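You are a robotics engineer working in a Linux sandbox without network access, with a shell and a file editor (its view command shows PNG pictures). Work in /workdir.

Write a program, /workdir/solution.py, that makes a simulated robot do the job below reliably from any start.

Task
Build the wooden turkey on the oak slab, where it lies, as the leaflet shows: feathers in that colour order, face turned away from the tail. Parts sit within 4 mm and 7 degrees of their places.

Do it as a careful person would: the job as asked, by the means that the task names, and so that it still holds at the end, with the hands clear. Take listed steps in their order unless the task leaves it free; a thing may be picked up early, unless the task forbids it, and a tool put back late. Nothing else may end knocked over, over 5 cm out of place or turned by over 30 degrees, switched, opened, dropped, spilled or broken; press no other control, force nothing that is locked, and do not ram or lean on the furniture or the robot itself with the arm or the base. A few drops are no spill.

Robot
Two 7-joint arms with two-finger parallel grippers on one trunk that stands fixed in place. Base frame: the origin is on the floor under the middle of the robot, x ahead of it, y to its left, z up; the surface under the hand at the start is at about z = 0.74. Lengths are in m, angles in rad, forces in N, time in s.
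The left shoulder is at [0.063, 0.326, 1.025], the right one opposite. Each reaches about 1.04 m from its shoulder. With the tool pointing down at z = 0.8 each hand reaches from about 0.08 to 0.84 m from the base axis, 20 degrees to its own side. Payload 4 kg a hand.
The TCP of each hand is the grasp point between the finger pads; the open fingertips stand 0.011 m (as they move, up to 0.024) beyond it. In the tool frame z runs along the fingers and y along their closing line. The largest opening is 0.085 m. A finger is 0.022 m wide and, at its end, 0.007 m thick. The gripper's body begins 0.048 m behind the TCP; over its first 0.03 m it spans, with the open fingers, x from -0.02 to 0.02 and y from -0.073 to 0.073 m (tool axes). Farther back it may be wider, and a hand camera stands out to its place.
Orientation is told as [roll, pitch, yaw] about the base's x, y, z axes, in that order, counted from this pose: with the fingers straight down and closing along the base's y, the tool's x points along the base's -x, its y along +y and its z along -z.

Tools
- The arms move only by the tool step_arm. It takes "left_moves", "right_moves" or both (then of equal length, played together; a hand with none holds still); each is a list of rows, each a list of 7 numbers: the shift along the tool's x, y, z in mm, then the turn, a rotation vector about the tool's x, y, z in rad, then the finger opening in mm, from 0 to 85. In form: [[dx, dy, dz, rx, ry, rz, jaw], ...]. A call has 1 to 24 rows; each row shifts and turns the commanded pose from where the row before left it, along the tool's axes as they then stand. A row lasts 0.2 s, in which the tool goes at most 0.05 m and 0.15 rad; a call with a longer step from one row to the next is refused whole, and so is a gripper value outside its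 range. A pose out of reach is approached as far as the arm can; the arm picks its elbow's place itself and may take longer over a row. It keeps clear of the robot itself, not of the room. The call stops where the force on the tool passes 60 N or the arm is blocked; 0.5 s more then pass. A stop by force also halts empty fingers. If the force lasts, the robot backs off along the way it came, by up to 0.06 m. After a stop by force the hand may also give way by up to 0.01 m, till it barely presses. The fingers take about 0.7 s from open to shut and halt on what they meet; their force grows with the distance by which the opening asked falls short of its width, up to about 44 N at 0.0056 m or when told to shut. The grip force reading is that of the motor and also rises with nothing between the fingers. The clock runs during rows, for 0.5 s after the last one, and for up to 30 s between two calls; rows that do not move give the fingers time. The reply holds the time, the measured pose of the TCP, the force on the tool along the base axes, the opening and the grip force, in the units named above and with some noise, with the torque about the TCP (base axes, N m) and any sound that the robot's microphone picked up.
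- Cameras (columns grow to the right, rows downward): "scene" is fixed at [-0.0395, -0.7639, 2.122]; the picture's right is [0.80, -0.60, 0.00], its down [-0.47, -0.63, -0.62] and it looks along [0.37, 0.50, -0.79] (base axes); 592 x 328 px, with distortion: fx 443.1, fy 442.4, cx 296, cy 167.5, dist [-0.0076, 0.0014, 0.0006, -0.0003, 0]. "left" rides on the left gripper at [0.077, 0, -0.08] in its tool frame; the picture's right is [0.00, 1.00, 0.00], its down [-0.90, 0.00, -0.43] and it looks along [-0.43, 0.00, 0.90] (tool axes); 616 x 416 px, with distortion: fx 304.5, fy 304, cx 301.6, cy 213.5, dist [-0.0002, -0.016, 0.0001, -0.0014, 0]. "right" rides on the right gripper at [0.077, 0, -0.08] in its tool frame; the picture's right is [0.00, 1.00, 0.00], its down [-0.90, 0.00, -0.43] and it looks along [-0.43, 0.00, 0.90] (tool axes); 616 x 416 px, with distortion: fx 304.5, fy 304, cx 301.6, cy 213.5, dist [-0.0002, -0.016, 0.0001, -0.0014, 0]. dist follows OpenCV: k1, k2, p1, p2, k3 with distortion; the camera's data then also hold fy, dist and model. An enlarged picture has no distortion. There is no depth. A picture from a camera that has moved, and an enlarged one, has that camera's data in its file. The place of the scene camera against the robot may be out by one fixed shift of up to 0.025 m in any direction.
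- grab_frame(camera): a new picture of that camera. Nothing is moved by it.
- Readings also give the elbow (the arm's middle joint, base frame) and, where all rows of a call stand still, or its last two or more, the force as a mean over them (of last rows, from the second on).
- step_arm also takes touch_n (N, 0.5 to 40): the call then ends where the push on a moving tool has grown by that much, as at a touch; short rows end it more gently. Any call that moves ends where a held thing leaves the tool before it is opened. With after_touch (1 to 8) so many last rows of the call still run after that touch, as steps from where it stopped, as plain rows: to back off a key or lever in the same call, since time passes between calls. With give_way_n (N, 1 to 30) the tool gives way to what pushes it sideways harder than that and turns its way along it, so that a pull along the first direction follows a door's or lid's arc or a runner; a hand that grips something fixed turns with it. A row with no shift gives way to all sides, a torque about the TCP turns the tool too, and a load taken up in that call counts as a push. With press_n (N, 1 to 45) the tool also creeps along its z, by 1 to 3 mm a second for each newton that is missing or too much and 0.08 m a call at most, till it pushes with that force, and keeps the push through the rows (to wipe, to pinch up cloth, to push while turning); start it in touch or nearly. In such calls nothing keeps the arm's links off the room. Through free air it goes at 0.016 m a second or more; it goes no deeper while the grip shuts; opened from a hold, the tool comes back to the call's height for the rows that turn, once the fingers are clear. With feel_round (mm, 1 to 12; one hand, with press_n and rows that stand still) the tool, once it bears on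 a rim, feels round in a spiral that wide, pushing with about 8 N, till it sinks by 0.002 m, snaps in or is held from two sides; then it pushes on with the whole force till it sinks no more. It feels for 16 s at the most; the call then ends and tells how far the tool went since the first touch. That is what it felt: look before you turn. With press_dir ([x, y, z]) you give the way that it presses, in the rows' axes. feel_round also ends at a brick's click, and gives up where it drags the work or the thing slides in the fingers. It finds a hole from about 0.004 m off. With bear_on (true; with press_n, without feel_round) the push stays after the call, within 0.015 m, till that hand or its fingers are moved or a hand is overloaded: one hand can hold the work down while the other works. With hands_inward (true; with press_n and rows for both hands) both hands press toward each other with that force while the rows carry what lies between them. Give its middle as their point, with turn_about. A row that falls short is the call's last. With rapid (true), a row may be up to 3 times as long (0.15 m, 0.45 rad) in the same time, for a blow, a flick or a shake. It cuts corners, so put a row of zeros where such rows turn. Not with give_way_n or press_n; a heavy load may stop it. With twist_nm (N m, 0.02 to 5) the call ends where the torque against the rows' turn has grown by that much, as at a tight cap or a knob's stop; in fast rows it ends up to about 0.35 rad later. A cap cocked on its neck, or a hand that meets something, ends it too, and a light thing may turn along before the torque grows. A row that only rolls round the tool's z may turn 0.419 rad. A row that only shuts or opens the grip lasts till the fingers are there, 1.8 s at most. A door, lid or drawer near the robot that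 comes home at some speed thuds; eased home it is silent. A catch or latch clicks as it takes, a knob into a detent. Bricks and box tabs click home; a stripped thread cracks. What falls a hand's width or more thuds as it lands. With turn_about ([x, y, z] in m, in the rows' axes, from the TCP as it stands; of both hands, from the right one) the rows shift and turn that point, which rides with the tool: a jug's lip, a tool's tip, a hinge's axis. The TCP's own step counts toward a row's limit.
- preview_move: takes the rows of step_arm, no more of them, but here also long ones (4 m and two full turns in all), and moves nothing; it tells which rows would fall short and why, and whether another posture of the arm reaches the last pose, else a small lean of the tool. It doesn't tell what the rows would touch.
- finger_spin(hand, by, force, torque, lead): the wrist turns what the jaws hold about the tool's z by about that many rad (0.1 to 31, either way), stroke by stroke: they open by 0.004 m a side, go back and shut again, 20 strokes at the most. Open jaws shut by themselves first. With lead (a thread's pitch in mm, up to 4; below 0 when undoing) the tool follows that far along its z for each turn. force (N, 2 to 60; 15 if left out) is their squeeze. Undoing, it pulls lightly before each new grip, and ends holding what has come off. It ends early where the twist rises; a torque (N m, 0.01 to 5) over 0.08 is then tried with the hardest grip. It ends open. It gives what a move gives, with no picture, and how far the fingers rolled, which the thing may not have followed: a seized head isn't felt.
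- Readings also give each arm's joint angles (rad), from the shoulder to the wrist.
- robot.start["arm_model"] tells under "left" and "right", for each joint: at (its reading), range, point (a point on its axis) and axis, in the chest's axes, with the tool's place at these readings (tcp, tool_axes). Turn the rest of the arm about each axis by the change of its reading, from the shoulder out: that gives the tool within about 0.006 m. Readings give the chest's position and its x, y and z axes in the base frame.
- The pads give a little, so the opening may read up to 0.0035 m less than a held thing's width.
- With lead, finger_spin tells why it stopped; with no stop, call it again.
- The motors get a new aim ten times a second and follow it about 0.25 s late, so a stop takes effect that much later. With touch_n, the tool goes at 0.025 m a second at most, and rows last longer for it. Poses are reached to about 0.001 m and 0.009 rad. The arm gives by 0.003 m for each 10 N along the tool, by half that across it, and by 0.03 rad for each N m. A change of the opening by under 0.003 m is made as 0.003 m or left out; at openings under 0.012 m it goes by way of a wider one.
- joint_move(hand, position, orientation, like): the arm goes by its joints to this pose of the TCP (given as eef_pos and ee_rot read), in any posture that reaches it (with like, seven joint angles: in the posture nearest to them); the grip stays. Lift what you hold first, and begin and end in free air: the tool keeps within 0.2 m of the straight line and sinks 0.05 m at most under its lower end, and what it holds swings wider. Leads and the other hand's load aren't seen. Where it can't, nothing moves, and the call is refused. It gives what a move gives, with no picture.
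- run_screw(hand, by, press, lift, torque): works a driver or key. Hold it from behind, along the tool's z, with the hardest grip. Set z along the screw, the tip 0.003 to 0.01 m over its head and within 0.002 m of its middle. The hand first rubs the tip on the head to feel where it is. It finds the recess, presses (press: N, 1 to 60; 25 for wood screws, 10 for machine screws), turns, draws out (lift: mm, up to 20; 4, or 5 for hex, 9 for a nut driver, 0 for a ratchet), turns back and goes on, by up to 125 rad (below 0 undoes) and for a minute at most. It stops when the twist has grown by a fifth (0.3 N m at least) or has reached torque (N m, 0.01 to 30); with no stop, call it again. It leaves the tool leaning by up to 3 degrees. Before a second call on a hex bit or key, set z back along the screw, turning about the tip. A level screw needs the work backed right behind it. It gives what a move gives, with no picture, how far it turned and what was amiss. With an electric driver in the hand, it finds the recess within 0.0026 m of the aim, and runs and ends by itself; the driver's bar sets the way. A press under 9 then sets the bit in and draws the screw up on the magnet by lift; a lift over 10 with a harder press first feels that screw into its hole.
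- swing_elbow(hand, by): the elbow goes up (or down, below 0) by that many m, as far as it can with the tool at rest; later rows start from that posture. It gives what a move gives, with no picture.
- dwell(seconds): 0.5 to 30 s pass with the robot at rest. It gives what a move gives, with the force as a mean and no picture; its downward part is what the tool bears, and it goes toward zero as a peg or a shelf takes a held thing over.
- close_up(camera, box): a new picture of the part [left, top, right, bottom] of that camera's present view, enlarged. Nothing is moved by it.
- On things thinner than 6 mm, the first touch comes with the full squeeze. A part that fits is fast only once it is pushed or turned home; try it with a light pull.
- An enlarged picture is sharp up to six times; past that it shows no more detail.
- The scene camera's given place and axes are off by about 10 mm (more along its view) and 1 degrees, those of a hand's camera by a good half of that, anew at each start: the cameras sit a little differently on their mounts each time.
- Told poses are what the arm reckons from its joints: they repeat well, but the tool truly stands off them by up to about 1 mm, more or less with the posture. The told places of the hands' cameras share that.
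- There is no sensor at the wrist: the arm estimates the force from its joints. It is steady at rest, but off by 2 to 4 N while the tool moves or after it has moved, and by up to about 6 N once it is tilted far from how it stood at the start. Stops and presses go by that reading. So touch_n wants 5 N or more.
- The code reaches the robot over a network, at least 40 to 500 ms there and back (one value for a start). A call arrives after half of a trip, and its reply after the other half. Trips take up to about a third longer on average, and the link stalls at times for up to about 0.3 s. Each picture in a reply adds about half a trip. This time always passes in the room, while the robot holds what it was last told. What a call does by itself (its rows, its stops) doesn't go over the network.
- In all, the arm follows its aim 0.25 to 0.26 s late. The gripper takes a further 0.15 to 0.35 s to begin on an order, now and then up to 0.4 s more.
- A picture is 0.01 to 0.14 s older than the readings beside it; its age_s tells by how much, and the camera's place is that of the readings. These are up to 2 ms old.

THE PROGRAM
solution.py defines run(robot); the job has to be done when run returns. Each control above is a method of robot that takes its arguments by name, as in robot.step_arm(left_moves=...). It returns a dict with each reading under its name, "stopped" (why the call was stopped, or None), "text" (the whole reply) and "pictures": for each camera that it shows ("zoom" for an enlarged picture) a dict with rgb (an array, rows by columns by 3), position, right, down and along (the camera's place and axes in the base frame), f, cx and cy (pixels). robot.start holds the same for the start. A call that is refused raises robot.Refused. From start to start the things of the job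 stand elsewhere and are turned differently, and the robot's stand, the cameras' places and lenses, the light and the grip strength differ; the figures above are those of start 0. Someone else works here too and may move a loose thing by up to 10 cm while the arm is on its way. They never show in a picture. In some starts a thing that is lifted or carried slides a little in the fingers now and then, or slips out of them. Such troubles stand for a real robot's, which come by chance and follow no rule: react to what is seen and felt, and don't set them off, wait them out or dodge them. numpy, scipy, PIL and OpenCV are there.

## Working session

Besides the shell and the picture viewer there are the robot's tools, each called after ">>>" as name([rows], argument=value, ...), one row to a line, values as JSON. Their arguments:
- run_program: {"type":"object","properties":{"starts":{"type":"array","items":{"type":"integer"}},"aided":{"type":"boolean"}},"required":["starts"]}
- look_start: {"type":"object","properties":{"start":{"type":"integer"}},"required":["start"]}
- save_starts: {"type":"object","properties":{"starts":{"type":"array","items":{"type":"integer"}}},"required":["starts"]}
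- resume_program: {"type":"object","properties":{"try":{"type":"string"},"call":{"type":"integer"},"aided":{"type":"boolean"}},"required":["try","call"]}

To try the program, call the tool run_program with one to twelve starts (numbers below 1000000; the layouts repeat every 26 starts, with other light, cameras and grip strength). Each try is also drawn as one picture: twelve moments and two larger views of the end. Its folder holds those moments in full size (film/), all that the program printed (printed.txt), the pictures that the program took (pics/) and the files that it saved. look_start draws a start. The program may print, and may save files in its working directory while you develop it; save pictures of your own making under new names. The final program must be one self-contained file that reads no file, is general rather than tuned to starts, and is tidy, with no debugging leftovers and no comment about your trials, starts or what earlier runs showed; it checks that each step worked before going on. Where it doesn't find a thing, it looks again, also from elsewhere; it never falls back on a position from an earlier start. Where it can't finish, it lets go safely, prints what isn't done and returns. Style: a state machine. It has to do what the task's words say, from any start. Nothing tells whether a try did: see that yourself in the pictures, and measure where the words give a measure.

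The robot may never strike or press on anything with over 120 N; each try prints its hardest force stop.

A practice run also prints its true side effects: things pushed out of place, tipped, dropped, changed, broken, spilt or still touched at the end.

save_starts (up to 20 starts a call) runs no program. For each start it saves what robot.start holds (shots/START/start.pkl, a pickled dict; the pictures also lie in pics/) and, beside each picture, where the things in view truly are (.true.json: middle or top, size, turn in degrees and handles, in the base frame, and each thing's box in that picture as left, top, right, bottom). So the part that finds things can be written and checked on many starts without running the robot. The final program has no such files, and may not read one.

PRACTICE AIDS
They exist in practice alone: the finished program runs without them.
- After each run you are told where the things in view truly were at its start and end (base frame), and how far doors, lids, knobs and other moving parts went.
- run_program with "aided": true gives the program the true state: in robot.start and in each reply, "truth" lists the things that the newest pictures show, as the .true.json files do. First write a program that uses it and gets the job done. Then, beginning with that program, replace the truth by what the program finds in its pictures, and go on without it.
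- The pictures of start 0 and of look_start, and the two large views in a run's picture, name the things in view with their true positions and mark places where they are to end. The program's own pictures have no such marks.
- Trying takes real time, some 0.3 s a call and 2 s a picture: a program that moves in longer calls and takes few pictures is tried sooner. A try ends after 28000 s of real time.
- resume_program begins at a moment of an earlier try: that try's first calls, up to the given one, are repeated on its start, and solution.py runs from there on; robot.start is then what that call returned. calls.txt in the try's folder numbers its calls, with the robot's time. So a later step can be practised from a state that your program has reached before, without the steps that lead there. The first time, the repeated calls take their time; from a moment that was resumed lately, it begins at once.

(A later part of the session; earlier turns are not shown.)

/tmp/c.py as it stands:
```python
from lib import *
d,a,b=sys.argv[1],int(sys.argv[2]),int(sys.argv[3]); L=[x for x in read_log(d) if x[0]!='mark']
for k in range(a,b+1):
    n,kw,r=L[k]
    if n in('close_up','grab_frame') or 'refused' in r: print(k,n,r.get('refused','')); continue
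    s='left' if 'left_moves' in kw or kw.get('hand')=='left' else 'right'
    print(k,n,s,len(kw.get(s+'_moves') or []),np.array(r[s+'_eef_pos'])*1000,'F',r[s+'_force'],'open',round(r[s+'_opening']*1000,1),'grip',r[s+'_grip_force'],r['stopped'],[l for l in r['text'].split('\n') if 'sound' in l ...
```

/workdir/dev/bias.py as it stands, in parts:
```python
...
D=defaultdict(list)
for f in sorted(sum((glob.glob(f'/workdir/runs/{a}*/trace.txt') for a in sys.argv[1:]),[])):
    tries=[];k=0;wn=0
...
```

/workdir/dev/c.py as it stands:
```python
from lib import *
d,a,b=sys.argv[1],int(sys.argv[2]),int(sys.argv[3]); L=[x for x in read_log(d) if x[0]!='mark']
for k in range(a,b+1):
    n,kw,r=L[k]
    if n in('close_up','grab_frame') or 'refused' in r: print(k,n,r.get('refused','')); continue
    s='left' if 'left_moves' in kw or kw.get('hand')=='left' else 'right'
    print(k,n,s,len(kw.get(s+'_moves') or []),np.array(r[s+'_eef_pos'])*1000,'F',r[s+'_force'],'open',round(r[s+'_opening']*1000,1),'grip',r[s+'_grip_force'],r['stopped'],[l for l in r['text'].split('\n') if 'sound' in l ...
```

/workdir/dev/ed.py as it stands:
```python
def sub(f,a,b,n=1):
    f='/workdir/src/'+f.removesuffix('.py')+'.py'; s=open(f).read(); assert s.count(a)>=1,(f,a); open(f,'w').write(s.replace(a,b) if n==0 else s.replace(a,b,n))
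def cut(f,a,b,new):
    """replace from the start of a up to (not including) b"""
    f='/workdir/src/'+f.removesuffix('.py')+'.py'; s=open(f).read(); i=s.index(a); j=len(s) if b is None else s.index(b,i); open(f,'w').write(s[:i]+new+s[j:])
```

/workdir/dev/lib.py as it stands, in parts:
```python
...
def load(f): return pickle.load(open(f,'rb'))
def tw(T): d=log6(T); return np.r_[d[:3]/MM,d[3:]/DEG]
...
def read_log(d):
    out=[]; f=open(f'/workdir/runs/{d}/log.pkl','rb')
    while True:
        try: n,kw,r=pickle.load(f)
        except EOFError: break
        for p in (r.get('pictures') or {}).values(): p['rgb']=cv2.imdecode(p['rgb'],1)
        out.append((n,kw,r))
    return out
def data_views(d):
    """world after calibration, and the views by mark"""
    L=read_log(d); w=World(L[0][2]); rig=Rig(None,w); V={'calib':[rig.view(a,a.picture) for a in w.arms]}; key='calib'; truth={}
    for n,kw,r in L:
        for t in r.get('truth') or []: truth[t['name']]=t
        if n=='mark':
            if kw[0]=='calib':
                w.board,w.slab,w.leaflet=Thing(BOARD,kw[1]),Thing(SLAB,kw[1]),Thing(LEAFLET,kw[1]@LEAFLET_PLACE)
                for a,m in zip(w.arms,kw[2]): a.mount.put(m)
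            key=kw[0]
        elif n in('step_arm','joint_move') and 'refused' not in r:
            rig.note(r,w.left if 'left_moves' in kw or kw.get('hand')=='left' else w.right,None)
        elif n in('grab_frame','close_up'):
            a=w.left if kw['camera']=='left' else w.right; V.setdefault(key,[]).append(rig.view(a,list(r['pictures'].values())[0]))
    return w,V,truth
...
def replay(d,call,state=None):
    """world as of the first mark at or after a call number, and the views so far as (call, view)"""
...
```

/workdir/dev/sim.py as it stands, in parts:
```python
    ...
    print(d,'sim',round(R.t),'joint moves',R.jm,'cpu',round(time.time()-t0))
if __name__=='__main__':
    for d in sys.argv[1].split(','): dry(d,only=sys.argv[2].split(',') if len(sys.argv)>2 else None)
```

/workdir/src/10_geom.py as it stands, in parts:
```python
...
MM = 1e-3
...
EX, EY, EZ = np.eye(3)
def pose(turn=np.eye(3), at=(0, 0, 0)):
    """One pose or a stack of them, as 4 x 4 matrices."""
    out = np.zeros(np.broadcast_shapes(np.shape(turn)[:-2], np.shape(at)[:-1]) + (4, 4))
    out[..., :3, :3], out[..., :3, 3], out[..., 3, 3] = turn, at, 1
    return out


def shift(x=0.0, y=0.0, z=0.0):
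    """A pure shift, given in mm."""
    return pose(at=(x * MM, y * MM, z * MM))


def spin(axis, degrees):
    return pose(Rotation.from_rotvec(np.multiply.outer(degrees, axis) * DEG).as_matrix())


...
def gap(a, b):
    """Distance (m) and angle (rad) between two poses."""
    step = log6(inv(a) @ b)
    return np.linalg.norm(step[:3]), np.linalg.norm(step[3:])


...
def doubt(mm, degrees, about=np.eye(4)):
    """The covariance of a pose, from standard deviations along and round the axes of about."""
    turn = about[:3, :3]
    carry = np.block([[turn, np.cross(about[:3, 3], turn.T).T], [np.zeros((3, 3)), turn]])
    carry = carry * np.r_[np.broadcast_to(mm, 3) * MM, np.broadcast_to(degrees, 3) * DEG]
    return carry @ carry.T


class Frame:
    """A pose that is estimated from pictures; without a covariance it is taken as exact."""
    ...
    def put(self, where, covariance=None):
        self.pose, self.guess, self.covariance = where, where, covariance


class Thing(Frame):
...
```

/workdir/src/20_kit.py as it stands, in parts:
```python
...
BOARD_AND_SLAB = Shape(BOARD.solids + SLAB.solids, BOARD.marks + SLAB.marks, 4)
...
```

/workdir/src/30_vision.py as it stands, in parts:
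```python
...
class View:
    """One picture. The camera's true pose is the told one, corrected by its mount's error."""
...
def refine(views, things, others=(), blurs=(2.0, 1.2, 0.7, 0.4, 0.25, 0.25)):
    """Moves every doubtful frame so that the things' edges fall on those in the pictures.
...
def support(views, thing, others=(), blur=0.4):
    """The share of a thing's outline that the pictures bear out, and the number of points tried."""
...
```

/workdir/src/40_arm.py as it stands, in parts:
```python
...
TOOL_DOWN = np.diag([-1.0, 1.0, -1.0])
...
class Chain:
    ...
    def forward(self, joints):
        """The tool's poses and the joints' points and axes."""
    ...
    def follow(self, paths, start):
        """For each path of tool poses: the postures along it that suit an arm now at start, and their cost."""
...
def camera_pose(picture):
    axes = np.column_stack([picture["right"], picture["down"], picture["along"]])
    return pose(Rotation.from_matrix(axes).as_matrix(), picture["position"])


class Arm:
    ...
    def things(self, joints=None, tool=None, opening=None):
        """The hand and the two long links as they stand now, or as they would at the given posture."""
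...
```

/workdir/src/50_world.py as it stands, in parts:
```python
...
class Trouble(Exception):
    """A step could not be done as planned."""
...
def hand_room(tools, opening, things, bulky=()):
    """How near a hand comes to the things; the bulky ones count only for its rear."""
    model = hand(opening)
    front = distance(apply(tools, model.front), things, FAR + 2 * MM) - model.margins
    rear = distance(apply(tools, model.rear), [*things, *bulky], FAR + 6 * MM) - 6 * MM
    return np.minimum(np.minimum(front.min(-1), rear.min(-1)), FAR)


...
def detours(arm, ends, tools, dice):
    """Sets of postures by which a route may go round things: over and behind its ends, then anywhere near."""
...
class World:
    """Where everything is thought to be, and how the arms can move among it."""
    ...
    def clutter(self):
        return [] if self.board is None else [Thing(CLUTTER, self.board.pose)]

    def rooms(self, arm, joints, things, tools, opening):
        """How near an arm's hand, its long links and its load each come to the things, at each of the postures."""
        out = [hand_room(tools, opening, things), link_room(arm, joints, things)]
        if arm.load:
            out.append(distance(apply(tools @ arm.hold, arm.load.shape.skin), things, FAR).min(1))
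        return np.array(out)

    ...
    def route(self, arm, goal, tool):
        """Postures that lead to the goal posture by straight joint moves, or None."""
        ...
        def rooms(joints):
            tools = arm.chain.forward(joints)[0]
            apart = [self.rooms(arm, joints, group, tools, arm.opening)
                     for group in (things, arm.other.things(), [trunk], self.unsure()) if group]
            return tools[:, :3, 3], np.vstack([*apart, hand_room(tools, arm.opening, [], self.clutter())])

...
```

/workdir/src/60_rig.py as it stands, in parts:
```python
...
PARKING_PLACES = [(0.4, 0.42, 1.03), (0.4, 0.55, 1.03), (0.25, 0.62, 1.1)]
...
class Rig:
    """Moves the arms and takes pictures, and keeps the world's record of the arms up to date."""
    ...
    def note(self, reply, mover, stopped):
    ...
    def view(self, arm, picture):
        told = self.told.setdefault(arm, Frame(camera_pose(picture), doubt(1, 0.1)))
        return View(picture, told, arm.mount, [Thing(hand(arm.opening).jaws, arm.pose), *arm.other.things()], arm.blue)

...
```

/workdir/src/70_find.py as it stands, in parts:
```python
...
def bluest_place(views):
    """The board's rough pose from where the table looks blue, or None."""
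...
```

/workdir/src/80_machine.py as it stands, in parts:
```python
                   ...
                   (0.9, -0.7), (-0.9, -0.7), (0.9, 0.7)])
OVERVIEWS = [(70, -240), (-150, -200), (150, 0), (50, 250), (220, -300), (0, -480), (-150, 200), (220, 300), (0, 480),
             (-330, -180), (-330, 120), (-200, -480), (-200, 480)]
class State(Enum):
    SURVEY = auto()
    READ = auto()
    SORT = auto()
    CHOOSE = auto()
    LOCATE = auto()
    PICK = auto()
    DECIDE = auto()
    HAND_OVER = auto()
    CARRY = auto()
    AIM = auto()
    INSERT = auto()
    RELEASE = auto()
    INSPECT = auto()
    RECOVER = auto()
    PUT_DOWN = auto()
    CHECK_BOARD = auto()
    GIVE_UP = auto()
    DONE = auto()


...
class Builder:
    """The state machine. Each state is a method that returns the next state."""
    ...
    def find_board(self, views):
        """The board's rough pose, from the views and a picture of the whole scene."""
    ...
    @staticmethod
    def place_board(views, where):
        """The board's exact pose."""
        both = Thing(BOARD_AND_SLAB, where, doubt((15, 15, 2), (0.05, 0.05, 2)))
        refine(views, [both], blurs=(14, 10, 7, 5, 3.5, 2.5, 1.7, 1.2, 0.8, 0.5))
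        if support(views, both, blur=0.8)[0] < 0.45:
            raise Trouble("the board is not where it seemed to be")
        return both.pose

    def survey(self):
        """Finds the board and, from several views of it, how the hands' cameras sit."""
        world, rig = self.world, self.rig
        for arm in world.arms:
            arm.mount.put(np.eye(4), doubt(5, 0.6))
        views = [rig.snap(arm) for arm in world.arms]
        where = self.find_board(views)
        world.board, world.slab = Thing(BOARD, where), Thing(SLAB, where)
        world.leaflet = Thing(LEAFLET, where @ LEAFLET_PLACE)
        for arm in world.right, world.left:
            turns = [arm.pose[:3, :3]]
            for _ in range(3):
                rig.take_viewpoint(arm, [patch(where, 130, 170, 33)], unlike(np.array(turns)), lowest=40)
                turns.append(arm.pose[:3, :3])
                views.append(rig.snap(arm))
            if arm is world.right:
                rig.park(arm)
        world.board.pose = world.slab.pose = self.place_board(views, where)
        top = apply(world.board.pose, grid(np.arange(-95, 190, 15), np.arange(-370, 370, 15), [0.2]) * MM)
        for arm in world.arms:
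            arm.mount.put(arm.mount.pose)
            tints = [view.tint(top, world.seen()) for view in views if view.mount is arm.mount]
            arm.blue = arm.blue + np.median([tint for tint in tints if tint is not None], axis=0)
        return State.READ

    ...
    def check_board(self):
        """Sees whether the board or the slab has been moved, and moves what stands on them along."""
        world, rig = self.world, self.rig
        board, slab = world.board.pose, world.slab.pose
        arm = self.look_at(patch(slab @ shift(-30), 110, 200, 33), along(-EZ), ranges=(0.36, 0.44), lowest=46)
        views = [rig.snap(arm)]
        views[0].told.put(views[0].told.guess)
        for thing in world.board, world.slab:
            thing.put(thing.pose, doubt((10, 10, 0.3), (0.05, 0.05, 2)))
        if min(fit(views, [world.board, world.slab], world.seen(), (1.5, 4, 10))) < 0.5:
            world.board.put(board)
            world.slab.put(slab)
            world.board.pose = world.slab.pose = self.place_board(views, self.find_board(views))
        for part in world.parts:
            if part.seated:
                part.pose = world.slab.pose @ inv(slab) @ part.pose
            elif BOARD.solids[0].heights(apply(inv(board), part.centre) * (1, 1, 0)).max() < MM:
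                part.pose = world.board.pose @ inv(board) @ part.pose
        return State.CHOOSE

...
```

View /workdir/v/a.png

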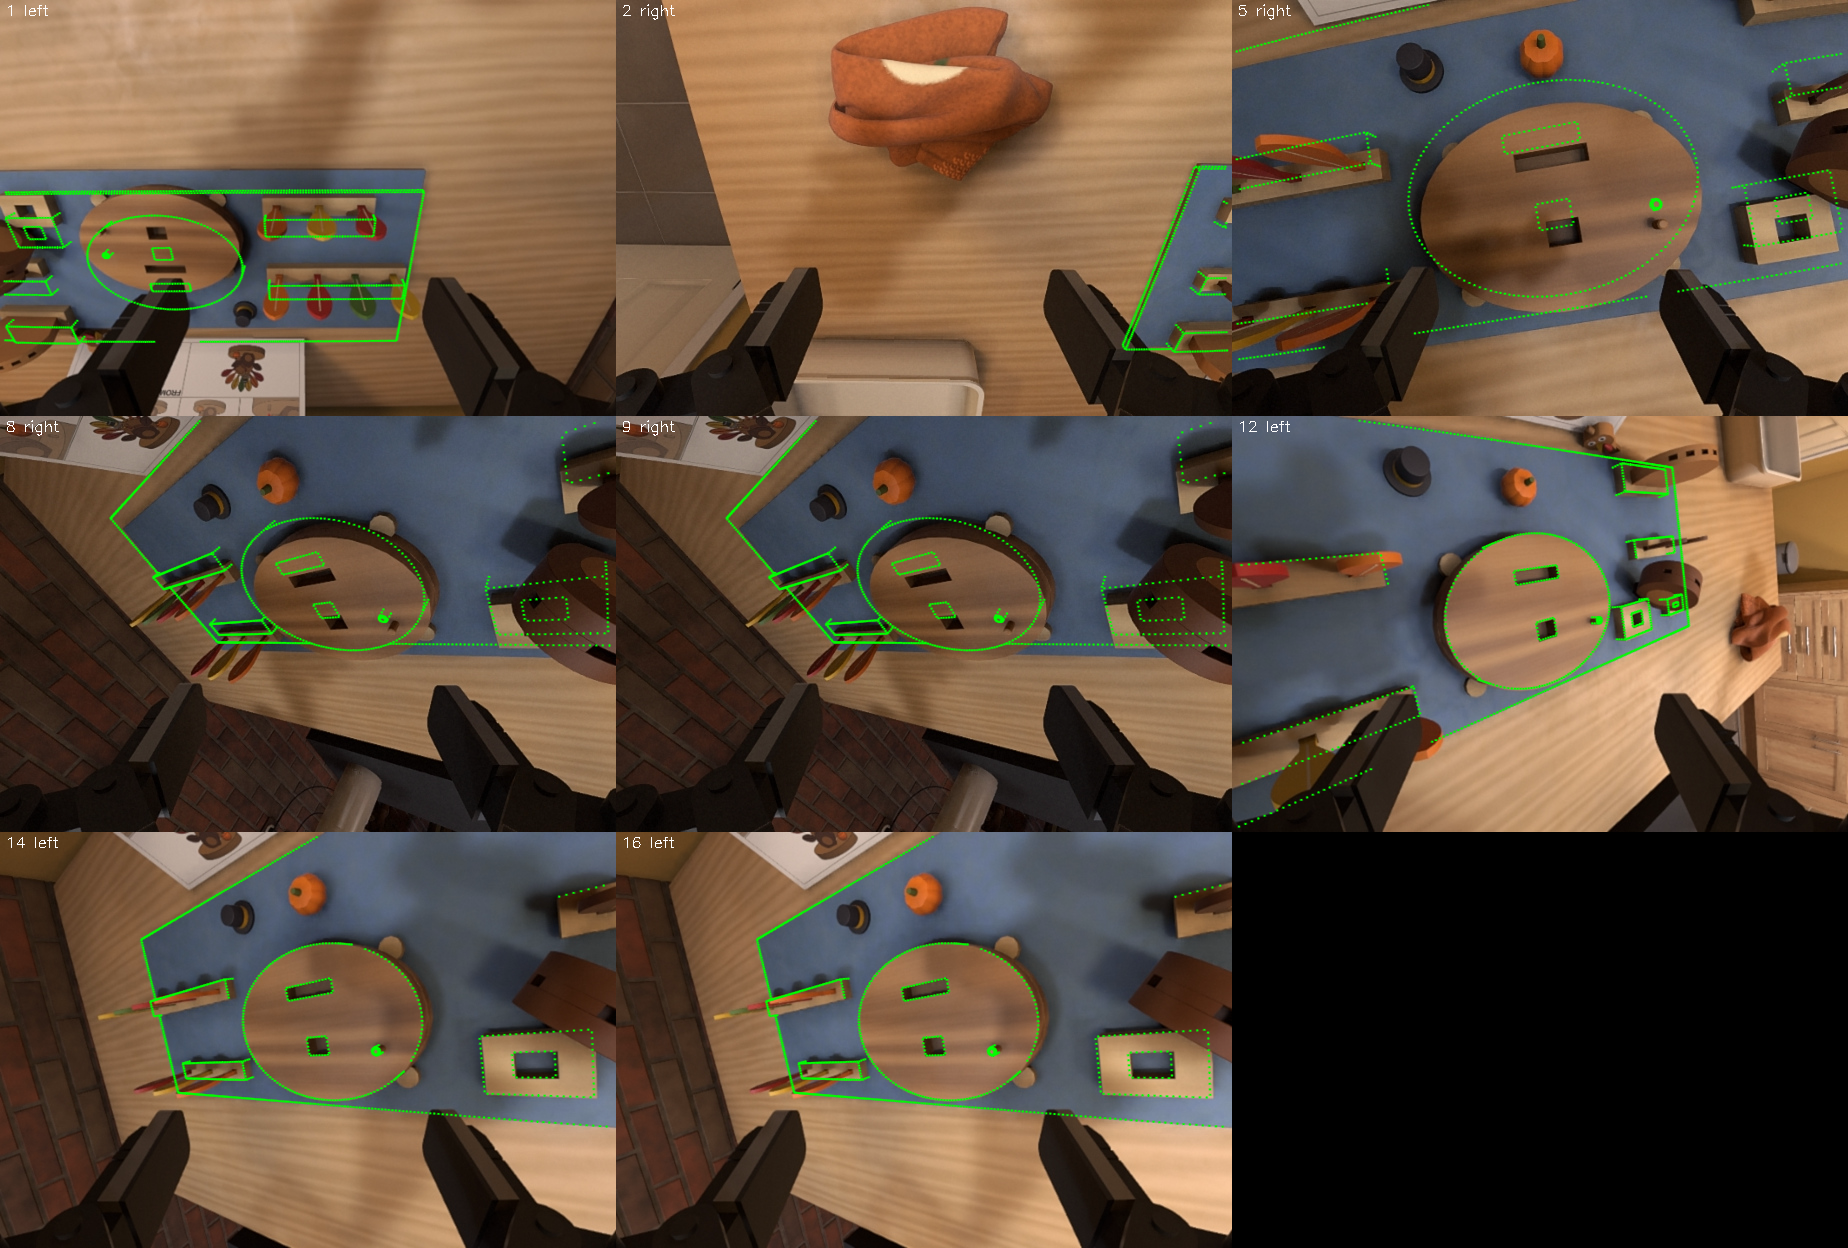

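```bash
cd /workdir/dev; cat > calib2.py <<'E'
"""calib2.py RUNS: redo the survey offline"""
from lib import *
import re
from multiprocessing import Pool
def survey_views(d):
    f=open(f'/workdir/runs/{d}/log.pkl','rb'); V=[]; scene=None
    while True:
        n,kw,r=pickle.load(f)
        for p in ((r.get('pictures') or {}).values() if n!='mark' else ()): p['rgb']=cv2.imdecode(p['rgb'],1)
        if n=='start': w=World(r); rig=Rig(None,w); [a.mount.put(np.eye(4),doubt(5,0.6)) for a in w.arms]; continue
        if n=='mark':
            if kw[0]!='SURVEY': return w,V,scene,r
            continue
        if 'refused' in r: continue
        if n=='grab_frame' and kw['camera']=='scene':
            p=r['pictures']['scene']; scene=View(p,Frame(camera_pose(p)),Frame(np.eye(4)),[t for a in w.arms for t in a.things()])
        elif n=='grab_frame':
            a=w.left if kw['camera']=='left' else w.right; v=rig.view(a,list(r['pictures'].values())[0]); v.arm=a; V.append(v)
        else: rig.note(r,w.left if 'left_moves' in kw or kw.get('hand')=='left' else w.right,None)
def true_board(p): return np.array([min((590,640,540),key=lambda x:abs(x-p[0])),round((p[1]-25)/50)*50+25,748])
def one(d):
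    try: w,V,scene,S=survey_views(d)
    except Exception as e: return d,None
    if scene is None: return d,None
    where=bluest_place([*V[:2],scene]); t=true_board(where[:3,3]/MM); t0=time.time()
    try: X=Builder.place_board(V,where)
    except Trouble as e: return d,f'{d} {e}'
    both=Thing(BOARD_AND_SLAB,X)
    return d,f"{d} rough {where[:2,3]/MM-t[:2]} {tw(where)[5]:.0f} -> {X[:3,3]/MM-t} {tw(X)[5]:.2f} mounts {[round(float(gap(np.eye(4),a.mount.pose)[0]/MM),1) for a in w.arms]} sup {np.array([support([v],both,blur=0.8)[0] for v in V])} {time.time()-t0:.0f}s"
if __name__=='__main__':
    ds=[os.path.basename(p) for a in sys.argv[1:] for p in sorted(glob.glob(f'/workdir/runs/{a}*'))]
    with Pool(2) as pool:
        for d,s in pool.imap(one,ds):
            if s: print(s,flush=True)
E
nproc; time ../py calib2.py 022 021 017 016
```

```text
2
022_start104 rough [ 6. -5.] 0 -> [ 0.23  0.26 -0.56] 0.00 mounts [16.3, 8.1] sup [0.76 0.76 0.86 0.79 0.78 0.75 0.82 0.81] 1s
022_start105 rough [ 6. -1.] 0 -> [ 1.4   0.65 -0.9 ] 0.05 mounts [12.9, 6.3] sup [0.77 0.85 0.85 0.83 0.83 0.81 0.84 0.77] 1s
022_start106 rough [-4. -1.] 0 -> [ 0.78  0.2  -1.47] 0.08 mounts [7.7, 19.3] sup [0.81 0.81 0.82 0.8  0.81 0.85 0.85 0.86] 1s
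022_start107 rough [14. 13.] 0 -> [ 0.52  0.44 -0.5 ] 0.06 mounts [8.8, 4.9] sup [0.81 0.74 0.83 0.8  0.79 0.81 0.78 0.8 ] 1s
022_start108 the board is not where it seemed to be
022_start109 rough [-2.  3.] 0 -> [-0.11 -0.12 -1.24] -0.07 mounts [4.3, 9.9] sup [0.81 0.76 0.78 0.82 0.87 0.87 0.79 0.78] 1s
022_start110 rough [-12.  -9.] 0 -> [-0.28 -0.32 -0.81] -0.08 mounts [11.5, 9.9] sup [0.86 0.82 0.92 0.83 0.83 0.82 0.89 0.88] 1s
022_start111 rough [14. -3.] 0 -> [ 1.31 -0.18 -0.68] 0.02 mounts [12.0, 19.0] sup [0.81 0.81 0.87 0.78 0.78 0.82 0.87 0.86] 1s
022_start112 rough [-2. -3.] 0 -> [-0.65 -0.03 -1.05] 0.05 mounts [5.7, 11.0] sup [0.81 0.72 0.81 0.79 0.78 0.79 0.85 0.85] 1s
022_start113 rough [-2.  3.] 0 -> [ 0.28 -0.64 -1.44] -0.09 mounts [9.4, 5.2] sup [0.75 0.82 0.86 0.85 0.85 0.81 0.82 0.72] 1s
022_start114 rough [14. -5.] 0 -> [ 0.6  -0.31 -0.92] 0.04 mounts [5.9, 5.6] sup [0.8  0.83 0.8  0.87 0.87 0.86 0.88 0.88] 1s
022_start115 rough [ 6. -5.] 0 -> [-0.25  0.09 -0.56] -0.00 mounts [9.8, 8.0] sup [0.78 0.79 0.87 0.82 0.82 0.85 0.86 0.86] 1s
021_start52 rough [6. 3.] 0 -> [ 0.43  0.27 -1.2 ] 0.04 mounts [8.9, 3.6] sup [0.69 0.79 0.86 0.81 0.81 0.73 0.81 0.81] 1s
021_start53 rough [ 6. -1.] 0 -> [ 0.84 -0.07 -0.45] 0.11 mounts [6.1, 6.6] sup [0.77 0.84 0.87 0.85 0.85 0.83 0.85 0.8 ] 1s
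021_start55 rough [-2. -3.] 0 -> [-0.11 -0.32 -1.25] -0.10 mounts [4.6, 5.6] sup [0.85 0.79 0.83 0.78 0.78 0.78 0.78 0.78] 1s
021_start56 rough [ 6. -1.] 0 -> [ 0.83  0.04 -1.42] 0.08 mounts [7.4, 4.2] sup [0.79 0.78 0.89 0.85 0.84 0.9  0.79 0.8 ] 1s
021_start59 rough [ 6. -3.] 0 -> [-0.42 -0.64 -1.08] -0.11 mounts [2.2, 11.6] sup [0.88 0.79 0.77 0.78 0.84 0.8  0.78 0.78] 1s
021_start60 rough [-2. -3.] 0 -> [-0.32 -0.34 -0.45] -0.10 mounts [3.3, 9.6] sup [0.72 0.83 0.79 0.81 0.81 0.79 0.83 0.83] 1s
021_start61 rough [-2. -5.] 0 -> [-0.3  -0.08 -0.91] -0.00 mounts [5.2, 6.8] sup [0.8  0.82 0.86 0.86 0.86 0.85 0.88 0.87] 1s
021_start62 rough [  6. -13.] 0 -> [ 0.93 -0.42 -0.99] -0.02 mounts [7.8, 5.4] sup [0.82 0.8  0.87 0.87 0.87 0.86 0.86 0.87] 1s
021_start63 rough [ 6. -5.] 0 -> [ 0.67 -0.32 -1.14] 0.04 mounts [4.7, 6.7] sup [0.75 0.83 0.88 0.85 0.84 0.78 0.84 0.84] 2s
021_start64 rough [6. 3.] 0 -> [ 0.7   0.22 -1.27] 0.06 mounts [7.4, 4.7] sup [0.82 0.76 0.8  0.75 0.75 0.77 0.85 0.84] 1s
017_start46 rough [-2.  5.] 0 -> [-0.47  0.1  -0.3 ] -0.04 mounts [3.5, 2.5] sup [0.8  0.81 0.81 0.79 0.8  0.83 0.86 0.86] 1s
017_start47 rough [-2. -5.] 0 -> [ 0.74  0.01 -0.76] -0.04 mounts [5.8, 8.4] sup [0.75 0.77 0.72 0.81 0.82 0.78 0.81 0.81] 2s
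017_start49 rough [6. 7.] 0 -> [ 0.82  0.43 -1.58] 0.11 mounts [7.7, 9.0] sup [0.81 0.75 0.82 0.81 0.79 0.9  0.81 0.82] 1s
017_start50 rough [ 6. -7.] 0 -> [ 0.03  0.07 -1.72] 0.10 mounts [10.4, 7.0] sup [0.81 0.78 0.86 0.84 0.84 0.84 0.87 0.82] 1s
017_start51 rough [ 6. -7.] 0 -> [ 0.33  0.6  -0.16] -0.01 mounts [2.9, 10.1] sup [0.74 0.8  0.87 0.86 0.86 0.78 0.86 0.76] 1s
017_start54 rough [-4.  7.] 0 -> [-0.29  0.53 -0.42] 0.02 mounts [8.6, 13.5] sup [0.78 0.75 0.84 0.8  0.79 0.86 0.76 0.77] 1s
017_start57 rough [-2. -5.] 0 -> [ 0.13 -0.18 -1.03] 0.01 mounts [6.2, 11.9] sup [0.8  0.82 0.87 0.88 0.87 0.82 0.86 0.85] 1s
017_start58 rough [12. -1.] 0 -> [ 0.25 -0.08 -1.92] 0.04 mounts [8.3, 4.2] sup [0.85 0.79 0.85 0.82 0.83 0.85 0.86 0.86] 1s
017_start69 rough [-2. -5.] 0 -> [ 0.26 -0.35 -0.42] -0.04 mounts [15.0, 6.3] sup [0.81 0.77 0.85 0.81 0.81 0.85 0.84 0.83] 1s
017_start70 rough [6. 1.] 0 -> [ 0.93 -0.57 -0.54] -0.04 mounts [4.2, 9.9] sup [0.8  0.74 0.81 0.83 0.79 0.88 0.87 0.86] 1s
017_start71 rough [-2. -5.] 0 -> [ 0.75 -0.05 -1.21] 0.02 mounts [10.0, 5.7] sup [0.78 0.79 0.84 0.79 0.79 0.86 0.87 0.87] 1s
017_start74 rough [14. -5.] -3 -> [ 0.75 -0.11 -0.52] 0.00 mounts [14.6, 5.1] sup [0.77 0.81 0.86 0.85 0.84 0.83 0.83 0.83] 1s
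016_start46 rough [-2.  5.] 0 -> [-0.47  0.14 -0.19] -0.04 mounts [3.6, 2.6] sup [0.8  0.81 0.82 0.8  0.79 0.83 0.87 0.87] 2s
016_start47 rough [-2. -5.] 0 -> [ 0.82  0.04 -0.92] -0.04 mounts [5.9, 8.5] sup [0.75 0.77 0.72 0.82 0.82 0.78 0.82 0.81] 1s
016_start49 rough [6. 7.] 0 -> [ 0.8   0.37 -1.36] 0.09 mounts [7.9, 9.1] sup [0.81 0.75 0.82 0.82 0.79 0.89 0.82 0.82] 1s
016_start50 rough [ 6. -7.] 0 -> [ 0.08 -0.05 -1.59] 0.10 mounts [10.4, 7.1] sup [0.81 0.79 0.85 0.83 0.82 0.83 0.87 0.81] 1s
016_start51 rough [ 6. -7.] 0 -> [ 0.32  0.55 -0.07] 0.01 mounts [2.8, 10.0] sup [0.74 0.8  0.87 0.86 0.86 0.79 0.86 0.77] 2s
016_start54 rough [-4.  7.] 0 -> [-0.23  0.57 -0.38] 0.02 mounts [8.5, 13.4] sup [0.78 0.76 0.83 0.8  0.8  0.86 0.76 0.77] 1s
016_start57 rough [-2. -5.] 0 -> [ 0.21 -0.22 -1.04] -0.00 mounts [6.4, 11.9] sup [0.8  0.83 0.87 0.88 0.88 0.82 0.85 0.85] 1s
016_start58 rough [12. -1.] 0 -> [ 0.21 -0.09 -2.  ] 0.04 mounts [8.2, 3.9] sup [0.85 0.79 0.85 0.71 0.7  0.86 0.87 0.86] 1s
016_start69 rough [-2. -5.] 0 -> [ 0.26 -0.26 -0.31] -0.01 mounts [14.9, 6.2] sup [0.81 0.77 0.85 0.82 0.83 0.85 0.85 0.85] 1s
016_start70 rough [6. 1.] 0 -> [ 0.89 -0.58 -0.68] -0.03 mounts [4.3, 10.0] sup [0.8  0.74 0.81 0.83 0.79 0.88 0.87 0.86] 1s
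016_start71 rough [-2. -5.] 0 -> [ 0.76 -0.07 -1.25] 0.03 mounts [9.9, 5.7] sup [0.78 0.79 0.84 0.79 0.79 0.87 0.87 0.87] 2s
016_start74 rough [14. -5.] -3 -> [ 0.72 -0.17 -0.38] -0.01 mounts [14.6, 5.0] sup [0.77 0.81 0.85 0.85 0.85 0.83 0.85 0.84] 1s
real	1m4.874s
user	2m6.367s
sys	0m0.649s
```

```bash
cd /workdir/dev; cat > calib3.py <<'E'
from calib2 import *
d='022_start108'
w,V,scene,S=survey_views(d)
where=bluest_place([*V[:2],scene]); t=true_board(where[:3,3]/MM); print(where[:3,3]/MM-t,tw(where)[5])
for off in [(0,0),(-12,0),(12,0),(0,12),(0,-12),(-24,0)]:
    for v in V: v.told.pose=v.told.guess; v.mount.pose=v.mount.guess
    both=Thing(BOARD_AND_SLAB,where@shift(*off),doubt((15,15,2),(0.05,0.05,2)))
    refine(V,[both],blurs=(14, 10, 7, 5, 3.5, 2.5, 1.7, 1.2, 0.8, 0.5))
    print(off,both.pose[:3,3]/MM-t,[tw(a.mount.pose) for a in w.arms],np.array([support([v],both,blur=0.8)[0] for v in V]))
E
../py calib3.py
```

```text
[-20.   7.   0.] 0.0
(0, 0) [-33.45  -1.18  -1.55] [array([ -3.14, -15.96,  -0.13,  -0.28,  -0.02,   0.57]), array([ 7.92, -1.6 ,  6.61, -0.45, -1.62,  0.38])] [0.24 0.65 0.23 0.31 0.32 0.3  0.86 0.86]
(-12, 0) [-49.81   0.44  -0.62] [array([-2.08, -0.11,  5.82, -0.12, -0.05,  0.13]), array([-4.42,  2.97, -0.86,  0.53, -0.65, -0.31])] [0.79 0.72 0.89 0.77 0.77 0.79 0.87 0.87]
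(12, 0) [-13.91   6.62  -2.94] [array([-12.39,   3.93,  -6.33,   0.53,   0.88,   1.03]), array([-4.07,  1.42, -3.51,  0.45, -0.85, -0.18])] [0.24 0.43 0.23 0.33 0.32 0.17 0.27 0.27]
(0, 12) [-30.6    4.62   2.81] [array([ -3.8 , -10.28, -20.86,  -0.2 ,   0.2 ,   0.83]), array([18.23, -3.69, -1.98, -1.11, -2.58,  0.92])] [0.27 0.6  0.22 0.29 0.3  0.27 0.33 0.31]
(0, -12) [-32.58  -2.18  -1.9 ] [array([ -2.91, -18.53,   1.46,  -0.36,  -0.18,   0.55]), array([ 4.9 , -4.42,  3.13, -0.44, -1.69,  0.71])] [0.23 0.62 0.23 0.31 0.32 0.76 0.86 0.86]
(-24, 0) [-49.83   0.43  -0.62] [array([-2.08, -0.09,  5.82, -0.12, -0.05,  0.13]), array([-4.42,  3.01, -0.86,  0.54, -0.65, -0.32])] [0.79 0.72 0.89 0.77 0.77 0.79 0.87 0.87]
```

```bash
cd /workdir/dev; python3 - <<'E'
from ed import *
sub('80_machine','''        """The board's exact pose."""
        both = Thing(BOARD_AND_SLAB, where, doubt((15, 15, 2), (0.05, 0.05, 2)))
        refine(views, [both], blurs=(14, 10, 7, 5, 3.5, 2.5, 1.7, 1.2, 0.8, 0.5))
        if support(views, both, blur=0.8)[0] < 0.45:
            raise Trouble("the board is not where it seemed to be")
        return both.pose
''','''        """The board's exact pose: a fit, from guesses round the rough one, that every view of it bears out."""
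        for x, y in BOARD_GUESSES:
            for view in views:
                view.told.pose, view.mount.pose = view.told.guess, view.mount.guess
            both = Thing(BOARD_AND_SLAB, where @ shift(x, y), doubt((15, 15, 2), (0.05, 0.05, 2)))
            refine(views, [both], blurs=(14, 10, 7, 5, 3.5, 2.5, 1.7, 1.2, 0.8, 0.5))
            shares, counts = np.array([support([view], both, blur=0.8) for view in views]).T
            if shares[counts > counts.max() / 3].min(initial=1) > least and counts.any():
                return both.pose
        raise Trouble("the board is not where it seemed to be")
''')
sub('80_machine',"def place_board(views, where):","def place_board(views, where, least):")
sub('80_machine',"world.board.pose = world.slab.pose = self.place_board(views, where)","world.board.pose = world.slab.pose = self.place_board(views, where, 0.6)")
sub('80_machine',"self.place_board(views, self.find_board(views))","self.place_board(views, self.find_board(views), 0.45)")
sub('80_machine',"OVERVIEWS = [","BOARD_GUESSES = sorted(product(range(-45, 46, 15), range(-30, 31, 15)), key=np.linalg.norm)\nOVERVIEWS = [")
E
sed -i 's/Builder.place_board(V,where)/Builder.place_board(V,where,0.6)/' calib2.py; ../py calib2.py 022_start108; grep -n "" ../runs/022_start105/trace.txt | sed -n '/\[55[0-9]|/,/\[581|/p' | cut -c1-200; ../py c.py 022_start105 570 581
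cat > stuck.py <<'E'
from lib import *
d,c=sys.argv[1],int(sys.argv[2])
w,V,S=replay(d,c,'PICK')
for a in w.arms:
    print(a.side,a.pose[:3,3]/MM,a.pose[:3,2],a.joints,a.opening)
    (trunk,*things)=w.things(a.load); J=a.joints[None]; T=a.chain.forward(J)[0]
    for name,g in (('things',things),('other',a.other.things()),('trunk',[trunk])): print('  ',name,w.rooms(a,J,g,T,a.opening).ravel()/MM)
    print('   clutter',hand_room(T,a.opening,[],w.clutter())/MM, 'limits',a.chain.limits.T)
E
../py stuck.py 022_start105 580
```

```text
022_start108 rough [-20.   7.] 0 -> [-49.82   0.44  -0.62] -0.05 mounts [6.2, 5.4] sup [0.79 0.72 0.89 0.77 0.77 0.79 0.87 0.87] 3s
342:[553|1029s] DECIDE wing
343:   hold [0.7557177008039362] 0.79 moved(tool axes) [ 0.96 -1.66 -1.17 -1.24  0.79  1.63]
344:[554|1029s] CARRY wing
345:   park left
346:   place right dir [ 0.49 -0.77 -0.42] watch [ 0.43  0.35 -0.83]
347:[559|1056s] AIM wing
348:   hold [0.9359284984821963, 0.9154638928628797] 0.95 moved(tool axes) [-0.46  0.29  2.96 -3.02 -0.44 -2.4 ]
349:   joint[561] [0.94 0.92] tip [-0.24 -2.85 36.78] rot [-4.15  0.64  0.56] part [ 0.66 -3.36 -2.84 -3.8   0.43  0.65] host [ 0.78 -0.97 -0.46]
350:   hold [0.9437874198736643, 0.900988387954432] 0.96 moved(tool axes) [-0.47 -0.23  0.82 -0.2   0.   -0.05]
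351:   joint[565] [0.94 0.9 ] tip [ 0.41 -0.08  8.61] rot [-0.14  0.15 -0.26] part [-0.    0.18 -0.91 -0.2   0.01 -0.05] host [-0.12 -0.05 -0.29]
352:   hold [0.9414965450794145, 0.9118596936712577] 0.95 moved(tool axes) [ 0.23  0.37 -0.43 -0.07  0.09  0.05]
353:   joint[569] [0.94 0.91] tip [-0.55 -0.02  3.78] rot [ 0.26  0.19 -0.16] part [ 0.06 -0.48  0.44 -0.03 -0.08 -0.09] host [0.13 0.53 0.24]
354:[569|1071s] INSERT wing
355:   before push: tip [-0.07  0.15  2.2 ]
356:   push 4.5 None tip [ 0.21 -0.69 -4.71] F [-1.71  1.78  0.04]
357:   push 20.0 None tip [  0.19  -0.41 -18.88] F [-3.08 -0.7   2.55]
358:   hold [0.9059170224267787, 0.9194184525482019] 0.93 moved(tool axes) [-0.43 -0.19  0.37  0.29  0.07  0.02]
359:   joint[575] [0.91 0.92] tip [  0.18   0.38 -19.2 ] rot [ 0.09 -0.58 -0.09] part [-0.1   0.53 -0.48  0.26 -0.09  0.12] host [-0.24 -0.32  0.19]
360:[575|1077s] RELEASE wing
361:   joint[580] [0.92 0.93] tip [  0.14  -0.35 -18.61] rot [-2.6  -0.63 -0.17] part [ 0.21 -0.5   0.76 -2.66 -0.19 -0.15] host [ 0.17 -0.18  0.  ]
362:[580|1089s] CHOOSE wing
363:[580|1089s] PICK head
364:   park right
365:   park left
366:   park right
367:  TROUBLE PICK the arms cannot get out of each other's way
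368:[581|1118s] RECOVER head
570 step_arm right 2 [563.7  13.7 857.7] F [2.5, -0.2, -0.4] open 36.0 grip 24.2 None []
571 step_arm right 2 [562.7  13.4 857.4] F [2.9, -1.0, 0.2] open 36.0 grip 24.3 None []
572 step_arm right 6 [563.    6.8 855.2] F [1.2, -0.2, -1.4] open 36.0 grip 24.4 None []
573 step_arm right 7 [563.   -5.9 848.9] F [-0.2, 1.0, 1.9] open 36.0 grip 24.6 None []
574 close_up 
575 close_up 
576 step_arm right 2 [562.9  -6.3 849. ] F [0.4, -0.2, 0.9] open 36.0 grip 23.8 None []
577 step_arm right 1 [562.9  -6.3 849. ] F [0.3, -0.9, 0.7] open 50.8 grip 0.0 None []
578 step_arm right 6 [535.5  34.7 875. ] F [0.8, -1.3, -0.6] open 50.8 grip 0.1 None []
579 close_up 
580 close_up 
581 step_arm left 19 [ 399.9  419.6 1029.6] F [0.1, -0.2, 0.7] open 26.0 grip 0.1 None []
left [ 517.7  -24.  1001.1] [ 0.27  0.07 -0.96] [ 0.46  0.65 -0.6   1.24  0.63  1.29  1.13] 26.0
   things [ 20. 133.]
   other [20.   44.98]
   trunk [20.  73.7]
   clutter [20.] limits [[-3.05 -2.2  -3.05  0.03 -3.05 -2.04 -3.05]
 [ 3.05  2.2   3.05  2.53  3.05  2.04  3.05]]
right [535.5  34.7 875. ] [ 0.5  -0.73 -0.47] [ 1.12  1.22  0.14  0.86  0.81  1.65 -0.96] 50.8
   things [ 17.05 133.  ]
   other [20.   80.69]
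   trunk [20.    3.08]
   clutter [20.] limits [[-3.05 -2.2  -3.05  0.03 -3.05 -2.04 -3.05]
 [ 3.05  2.2   3.05  2.53  3.05  2.04  3.05]]
```

View /workdir/runs/022_start105/film.png

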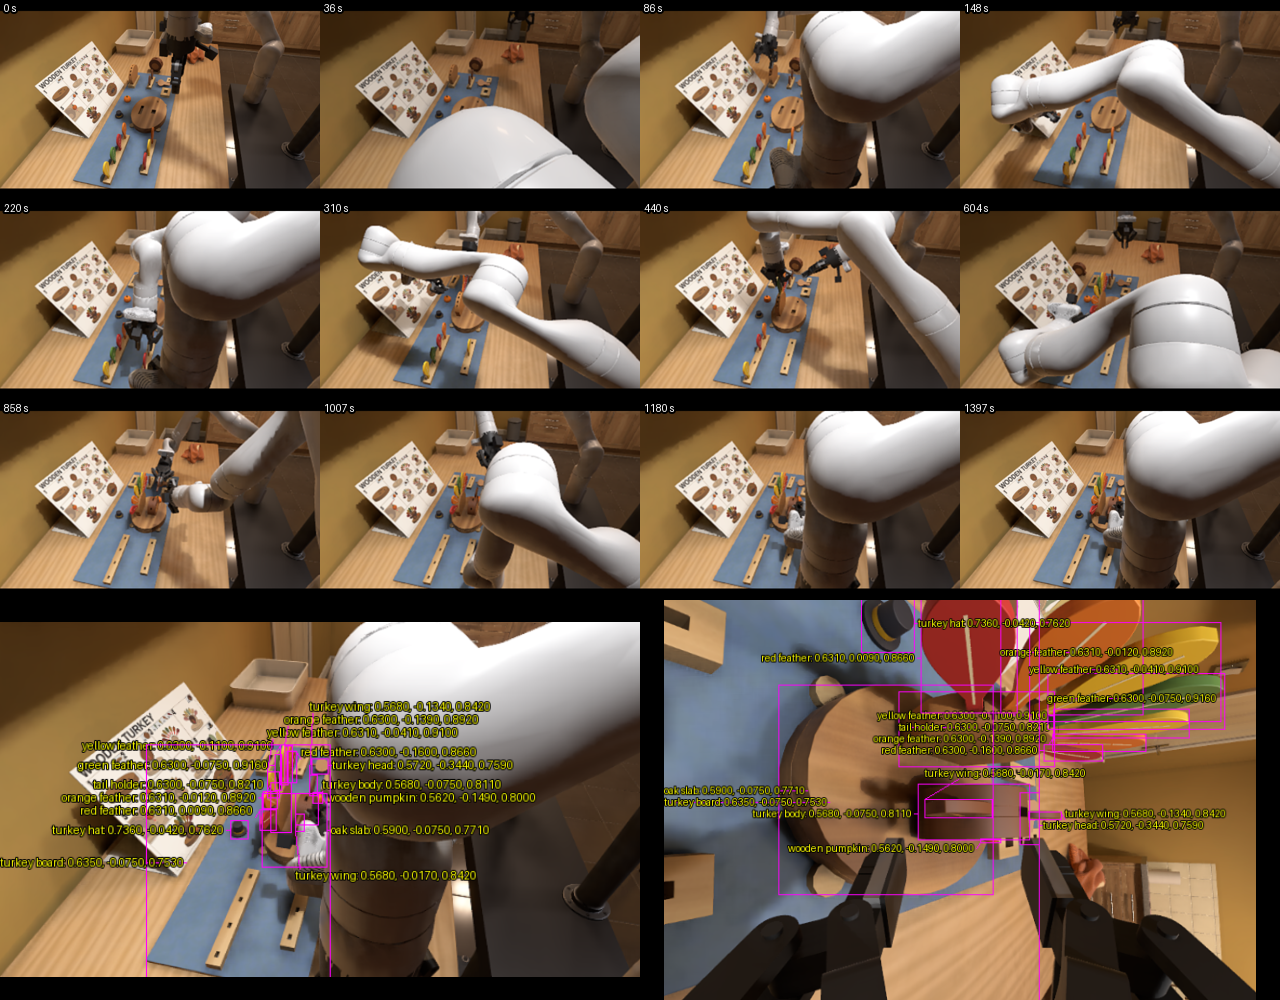

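```bash
cd /workdir/dev; cat > stuck2.py <<'E'
from lib import *
d,c=sys.argv[1],int(sys.argv[2])
w,V,S=replay(d,c,'CHECK_BOARD')
arm=w.right
tools = np.array([pose(TOOL_DOWN, (x, arm.sign * y, z)) @ spin(EZ, roll) for x, y, z in PARKING_PLACES for roll in range(0, 360, 30)])
joints, cost = arm.chain.follow(tools[:, None], arm.joints)
(trunk,*things)=w.things(arm.load)
def rooms(J):
    T=arm.chain.forward(J)[0]
    return np.c_[T[:,:3,3]/MM,np.vstack([w.rooms(arm,J,g,T,arm.opening) for g in (things,arm.other.things(),[trunk])]).T/MM]
for i in np.argsort(cost)[:2]:
    print(joints[i,0],cost[i]); print(rooms(np.linspace(arm.joints,joints[i,0],30))[:14].round(0))
    t=time.time(); print(w.route(arm,joints[i,0],tools[i]),time.time()-t)
ends=np.array([arm.joints,joints[i,0]])
for more in detours(arm,ends,(arm.pose,tools[i]),w.dice): print(rooms(more).round(0)[:16]); break
E
../py stuck2.py 022_start105 581; ../py c.py 022_start105 554 559
```

```text
[-0.26  0.13  0.    1.77 -0.    1.24 -0.79] 2.368010551457223
[[ 535.   34.  875.   17.  133.   20.   24.   20.    3.]
 [ 545.   10.  880.    1.  133.   20.    8.   20.   10.]
 [ 553.  -13.  886.   -3.  133.   20.   22.   20.   16.]
 [ 560.  -36.  891.   -2.  133.   20.   52.   20.   22.]
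 [ 565.  -59.  897.    4.  133.   20.   83.   20.   27.]
 [ 568.  -82.  903.    5.  131.   20.  114.   20.   31.]
 [ 571. -104.  908.    1.  127.   20.  133.   20.   35.]
 [ 572. -126.  914.    3.  127.   20.  133.   20.   38.]
 [ 571. -148.  920.    6.  130.   20.  133.   20.   40.]
 [ 570. -169.  926.   20.  133.   20.  133.   20.   44.]
 [ 567. -189.  931.   20.  133.   20.  133.   20.   53.]
 [ 563. -209.  937.   20.  133.   20.  133.   20.   62.]
 [ 559. -228.  943.   20.  133.   20.  133.   20.   71.]
 [ 553. -246.  949.   20.  133.   20.  133.   20.   79.]]
None 2.8536155223846436
[-0.26  0.13  0.    1.77 -0.    1.24 -1.31] 2.401835349708282
[[ 535.   34.  875.   17.  133.   20.   24.   20.    3.]
 [ 545.   10.  880.    1.  133.   20.    8.   20.   10.]
 [ 553.  -13.  886.   -3.  133.   20.   22.   20.   16.]
 [ 560.  -36.  891.   -1.  133.   20.   52.   20.   22.]
 [ 565.  -59.  897.    4.  133.   20.   83.   20.   27.]
 [ 568.  -82.  903.    5.  131.   20.  114.   20.   31.]
 [ 571. -104.  908.    7.  127.   20.  133.   20.   35.]
 [ 572. -126.  914.    4.  127.   20.  133.   20.   38.]
 [ 571. -148.  920.   15.  130.   20.  133.   20.   40.]
 [ 570. -169.  926.   20.  133.   20.  133.   20.   44.]
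 [ 567. -189.  931.   20.  133.   20.  133.   20.   53.]
 [ 563. -209.  937.   20.  133.   20.  133.   20.   62.]
 [ 559. -228.  943.   20.  133.   20.  133.   20.   71.]
 [ 553. -246.  949.   20.  133.   20.  133.   20.   79.]]
None 2.6851677894592285
[[ 500.   85.  907.   20.  133.    3.  -13.   20.   -0.]
 [ 535.   34.  935.   20.  133.   20.   11.   20.    9.]
 [ 535.   34. 1015.   20.  133.    5.  -15.   20.    5.]
 [ 445.   34.  875.   20.  133.   20.   65.   20.  -13.]
 [ 410.   85.  907.   20.  133.   20.   54.   20.  -25.]
 [ 445.   34.  935.   20.  133.   20.   45.   20.  -16.]
 [ 445.   34. 1015.   20.  133.   20.   43.   20.  -13.]
 [ 400. -420. 1100.   20.  133.   20.  133.   20.  133.]
 [ 400. -420. 1090.   20.  133.   20.  133.   20.  133.]
 [ 400. -420. 1160.   20.  133.   20.  133.   20.  133.]
 [ 400. -420. 1170.   20.  133.   20.  133.   20.  133.]
 [ 400. -420. 1240.   20.  133.   20.  133.   20.  133.]
 [ 310. -420. 1030.   20.  133.   20.  133.   20.  133.]
 [ 310. -420. 1100.   20.  133.   20.  133.   20.  132.]
 [ 310. -420. 1090.   20.  133.   20.  133.   20.  133.]
 [ 310. -420. 1160.   20.  133.   20.  133.   20.  132.]]
554 close_up 
555 step_arm left 20 [ 400.3  419.3 1030.2] F [-0.8, -0.5, -1.2] open 26.0 grip 0.0 None []
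556 step_arm right 24 [556.8  20.6 882. ] F [2.9, 0.9, -1.2] open 36.0 grip 24.1 None []
557 step_arm right 4 [563.7  44.5 871.7] F [1.9, -1.7, 0.3] open 36.0 grip 25.0 None []
558 step_arm left 24 [ 542.1  137.8 1053.6] F [0.3, 1.9, 1.4] open 26.0 grip 0.0 None []
559 step_arm left 9 [ 518.   -24.  1000.9] F [0.4, 2.7, 1.2] open 26.0 grip 0.0 None []
```

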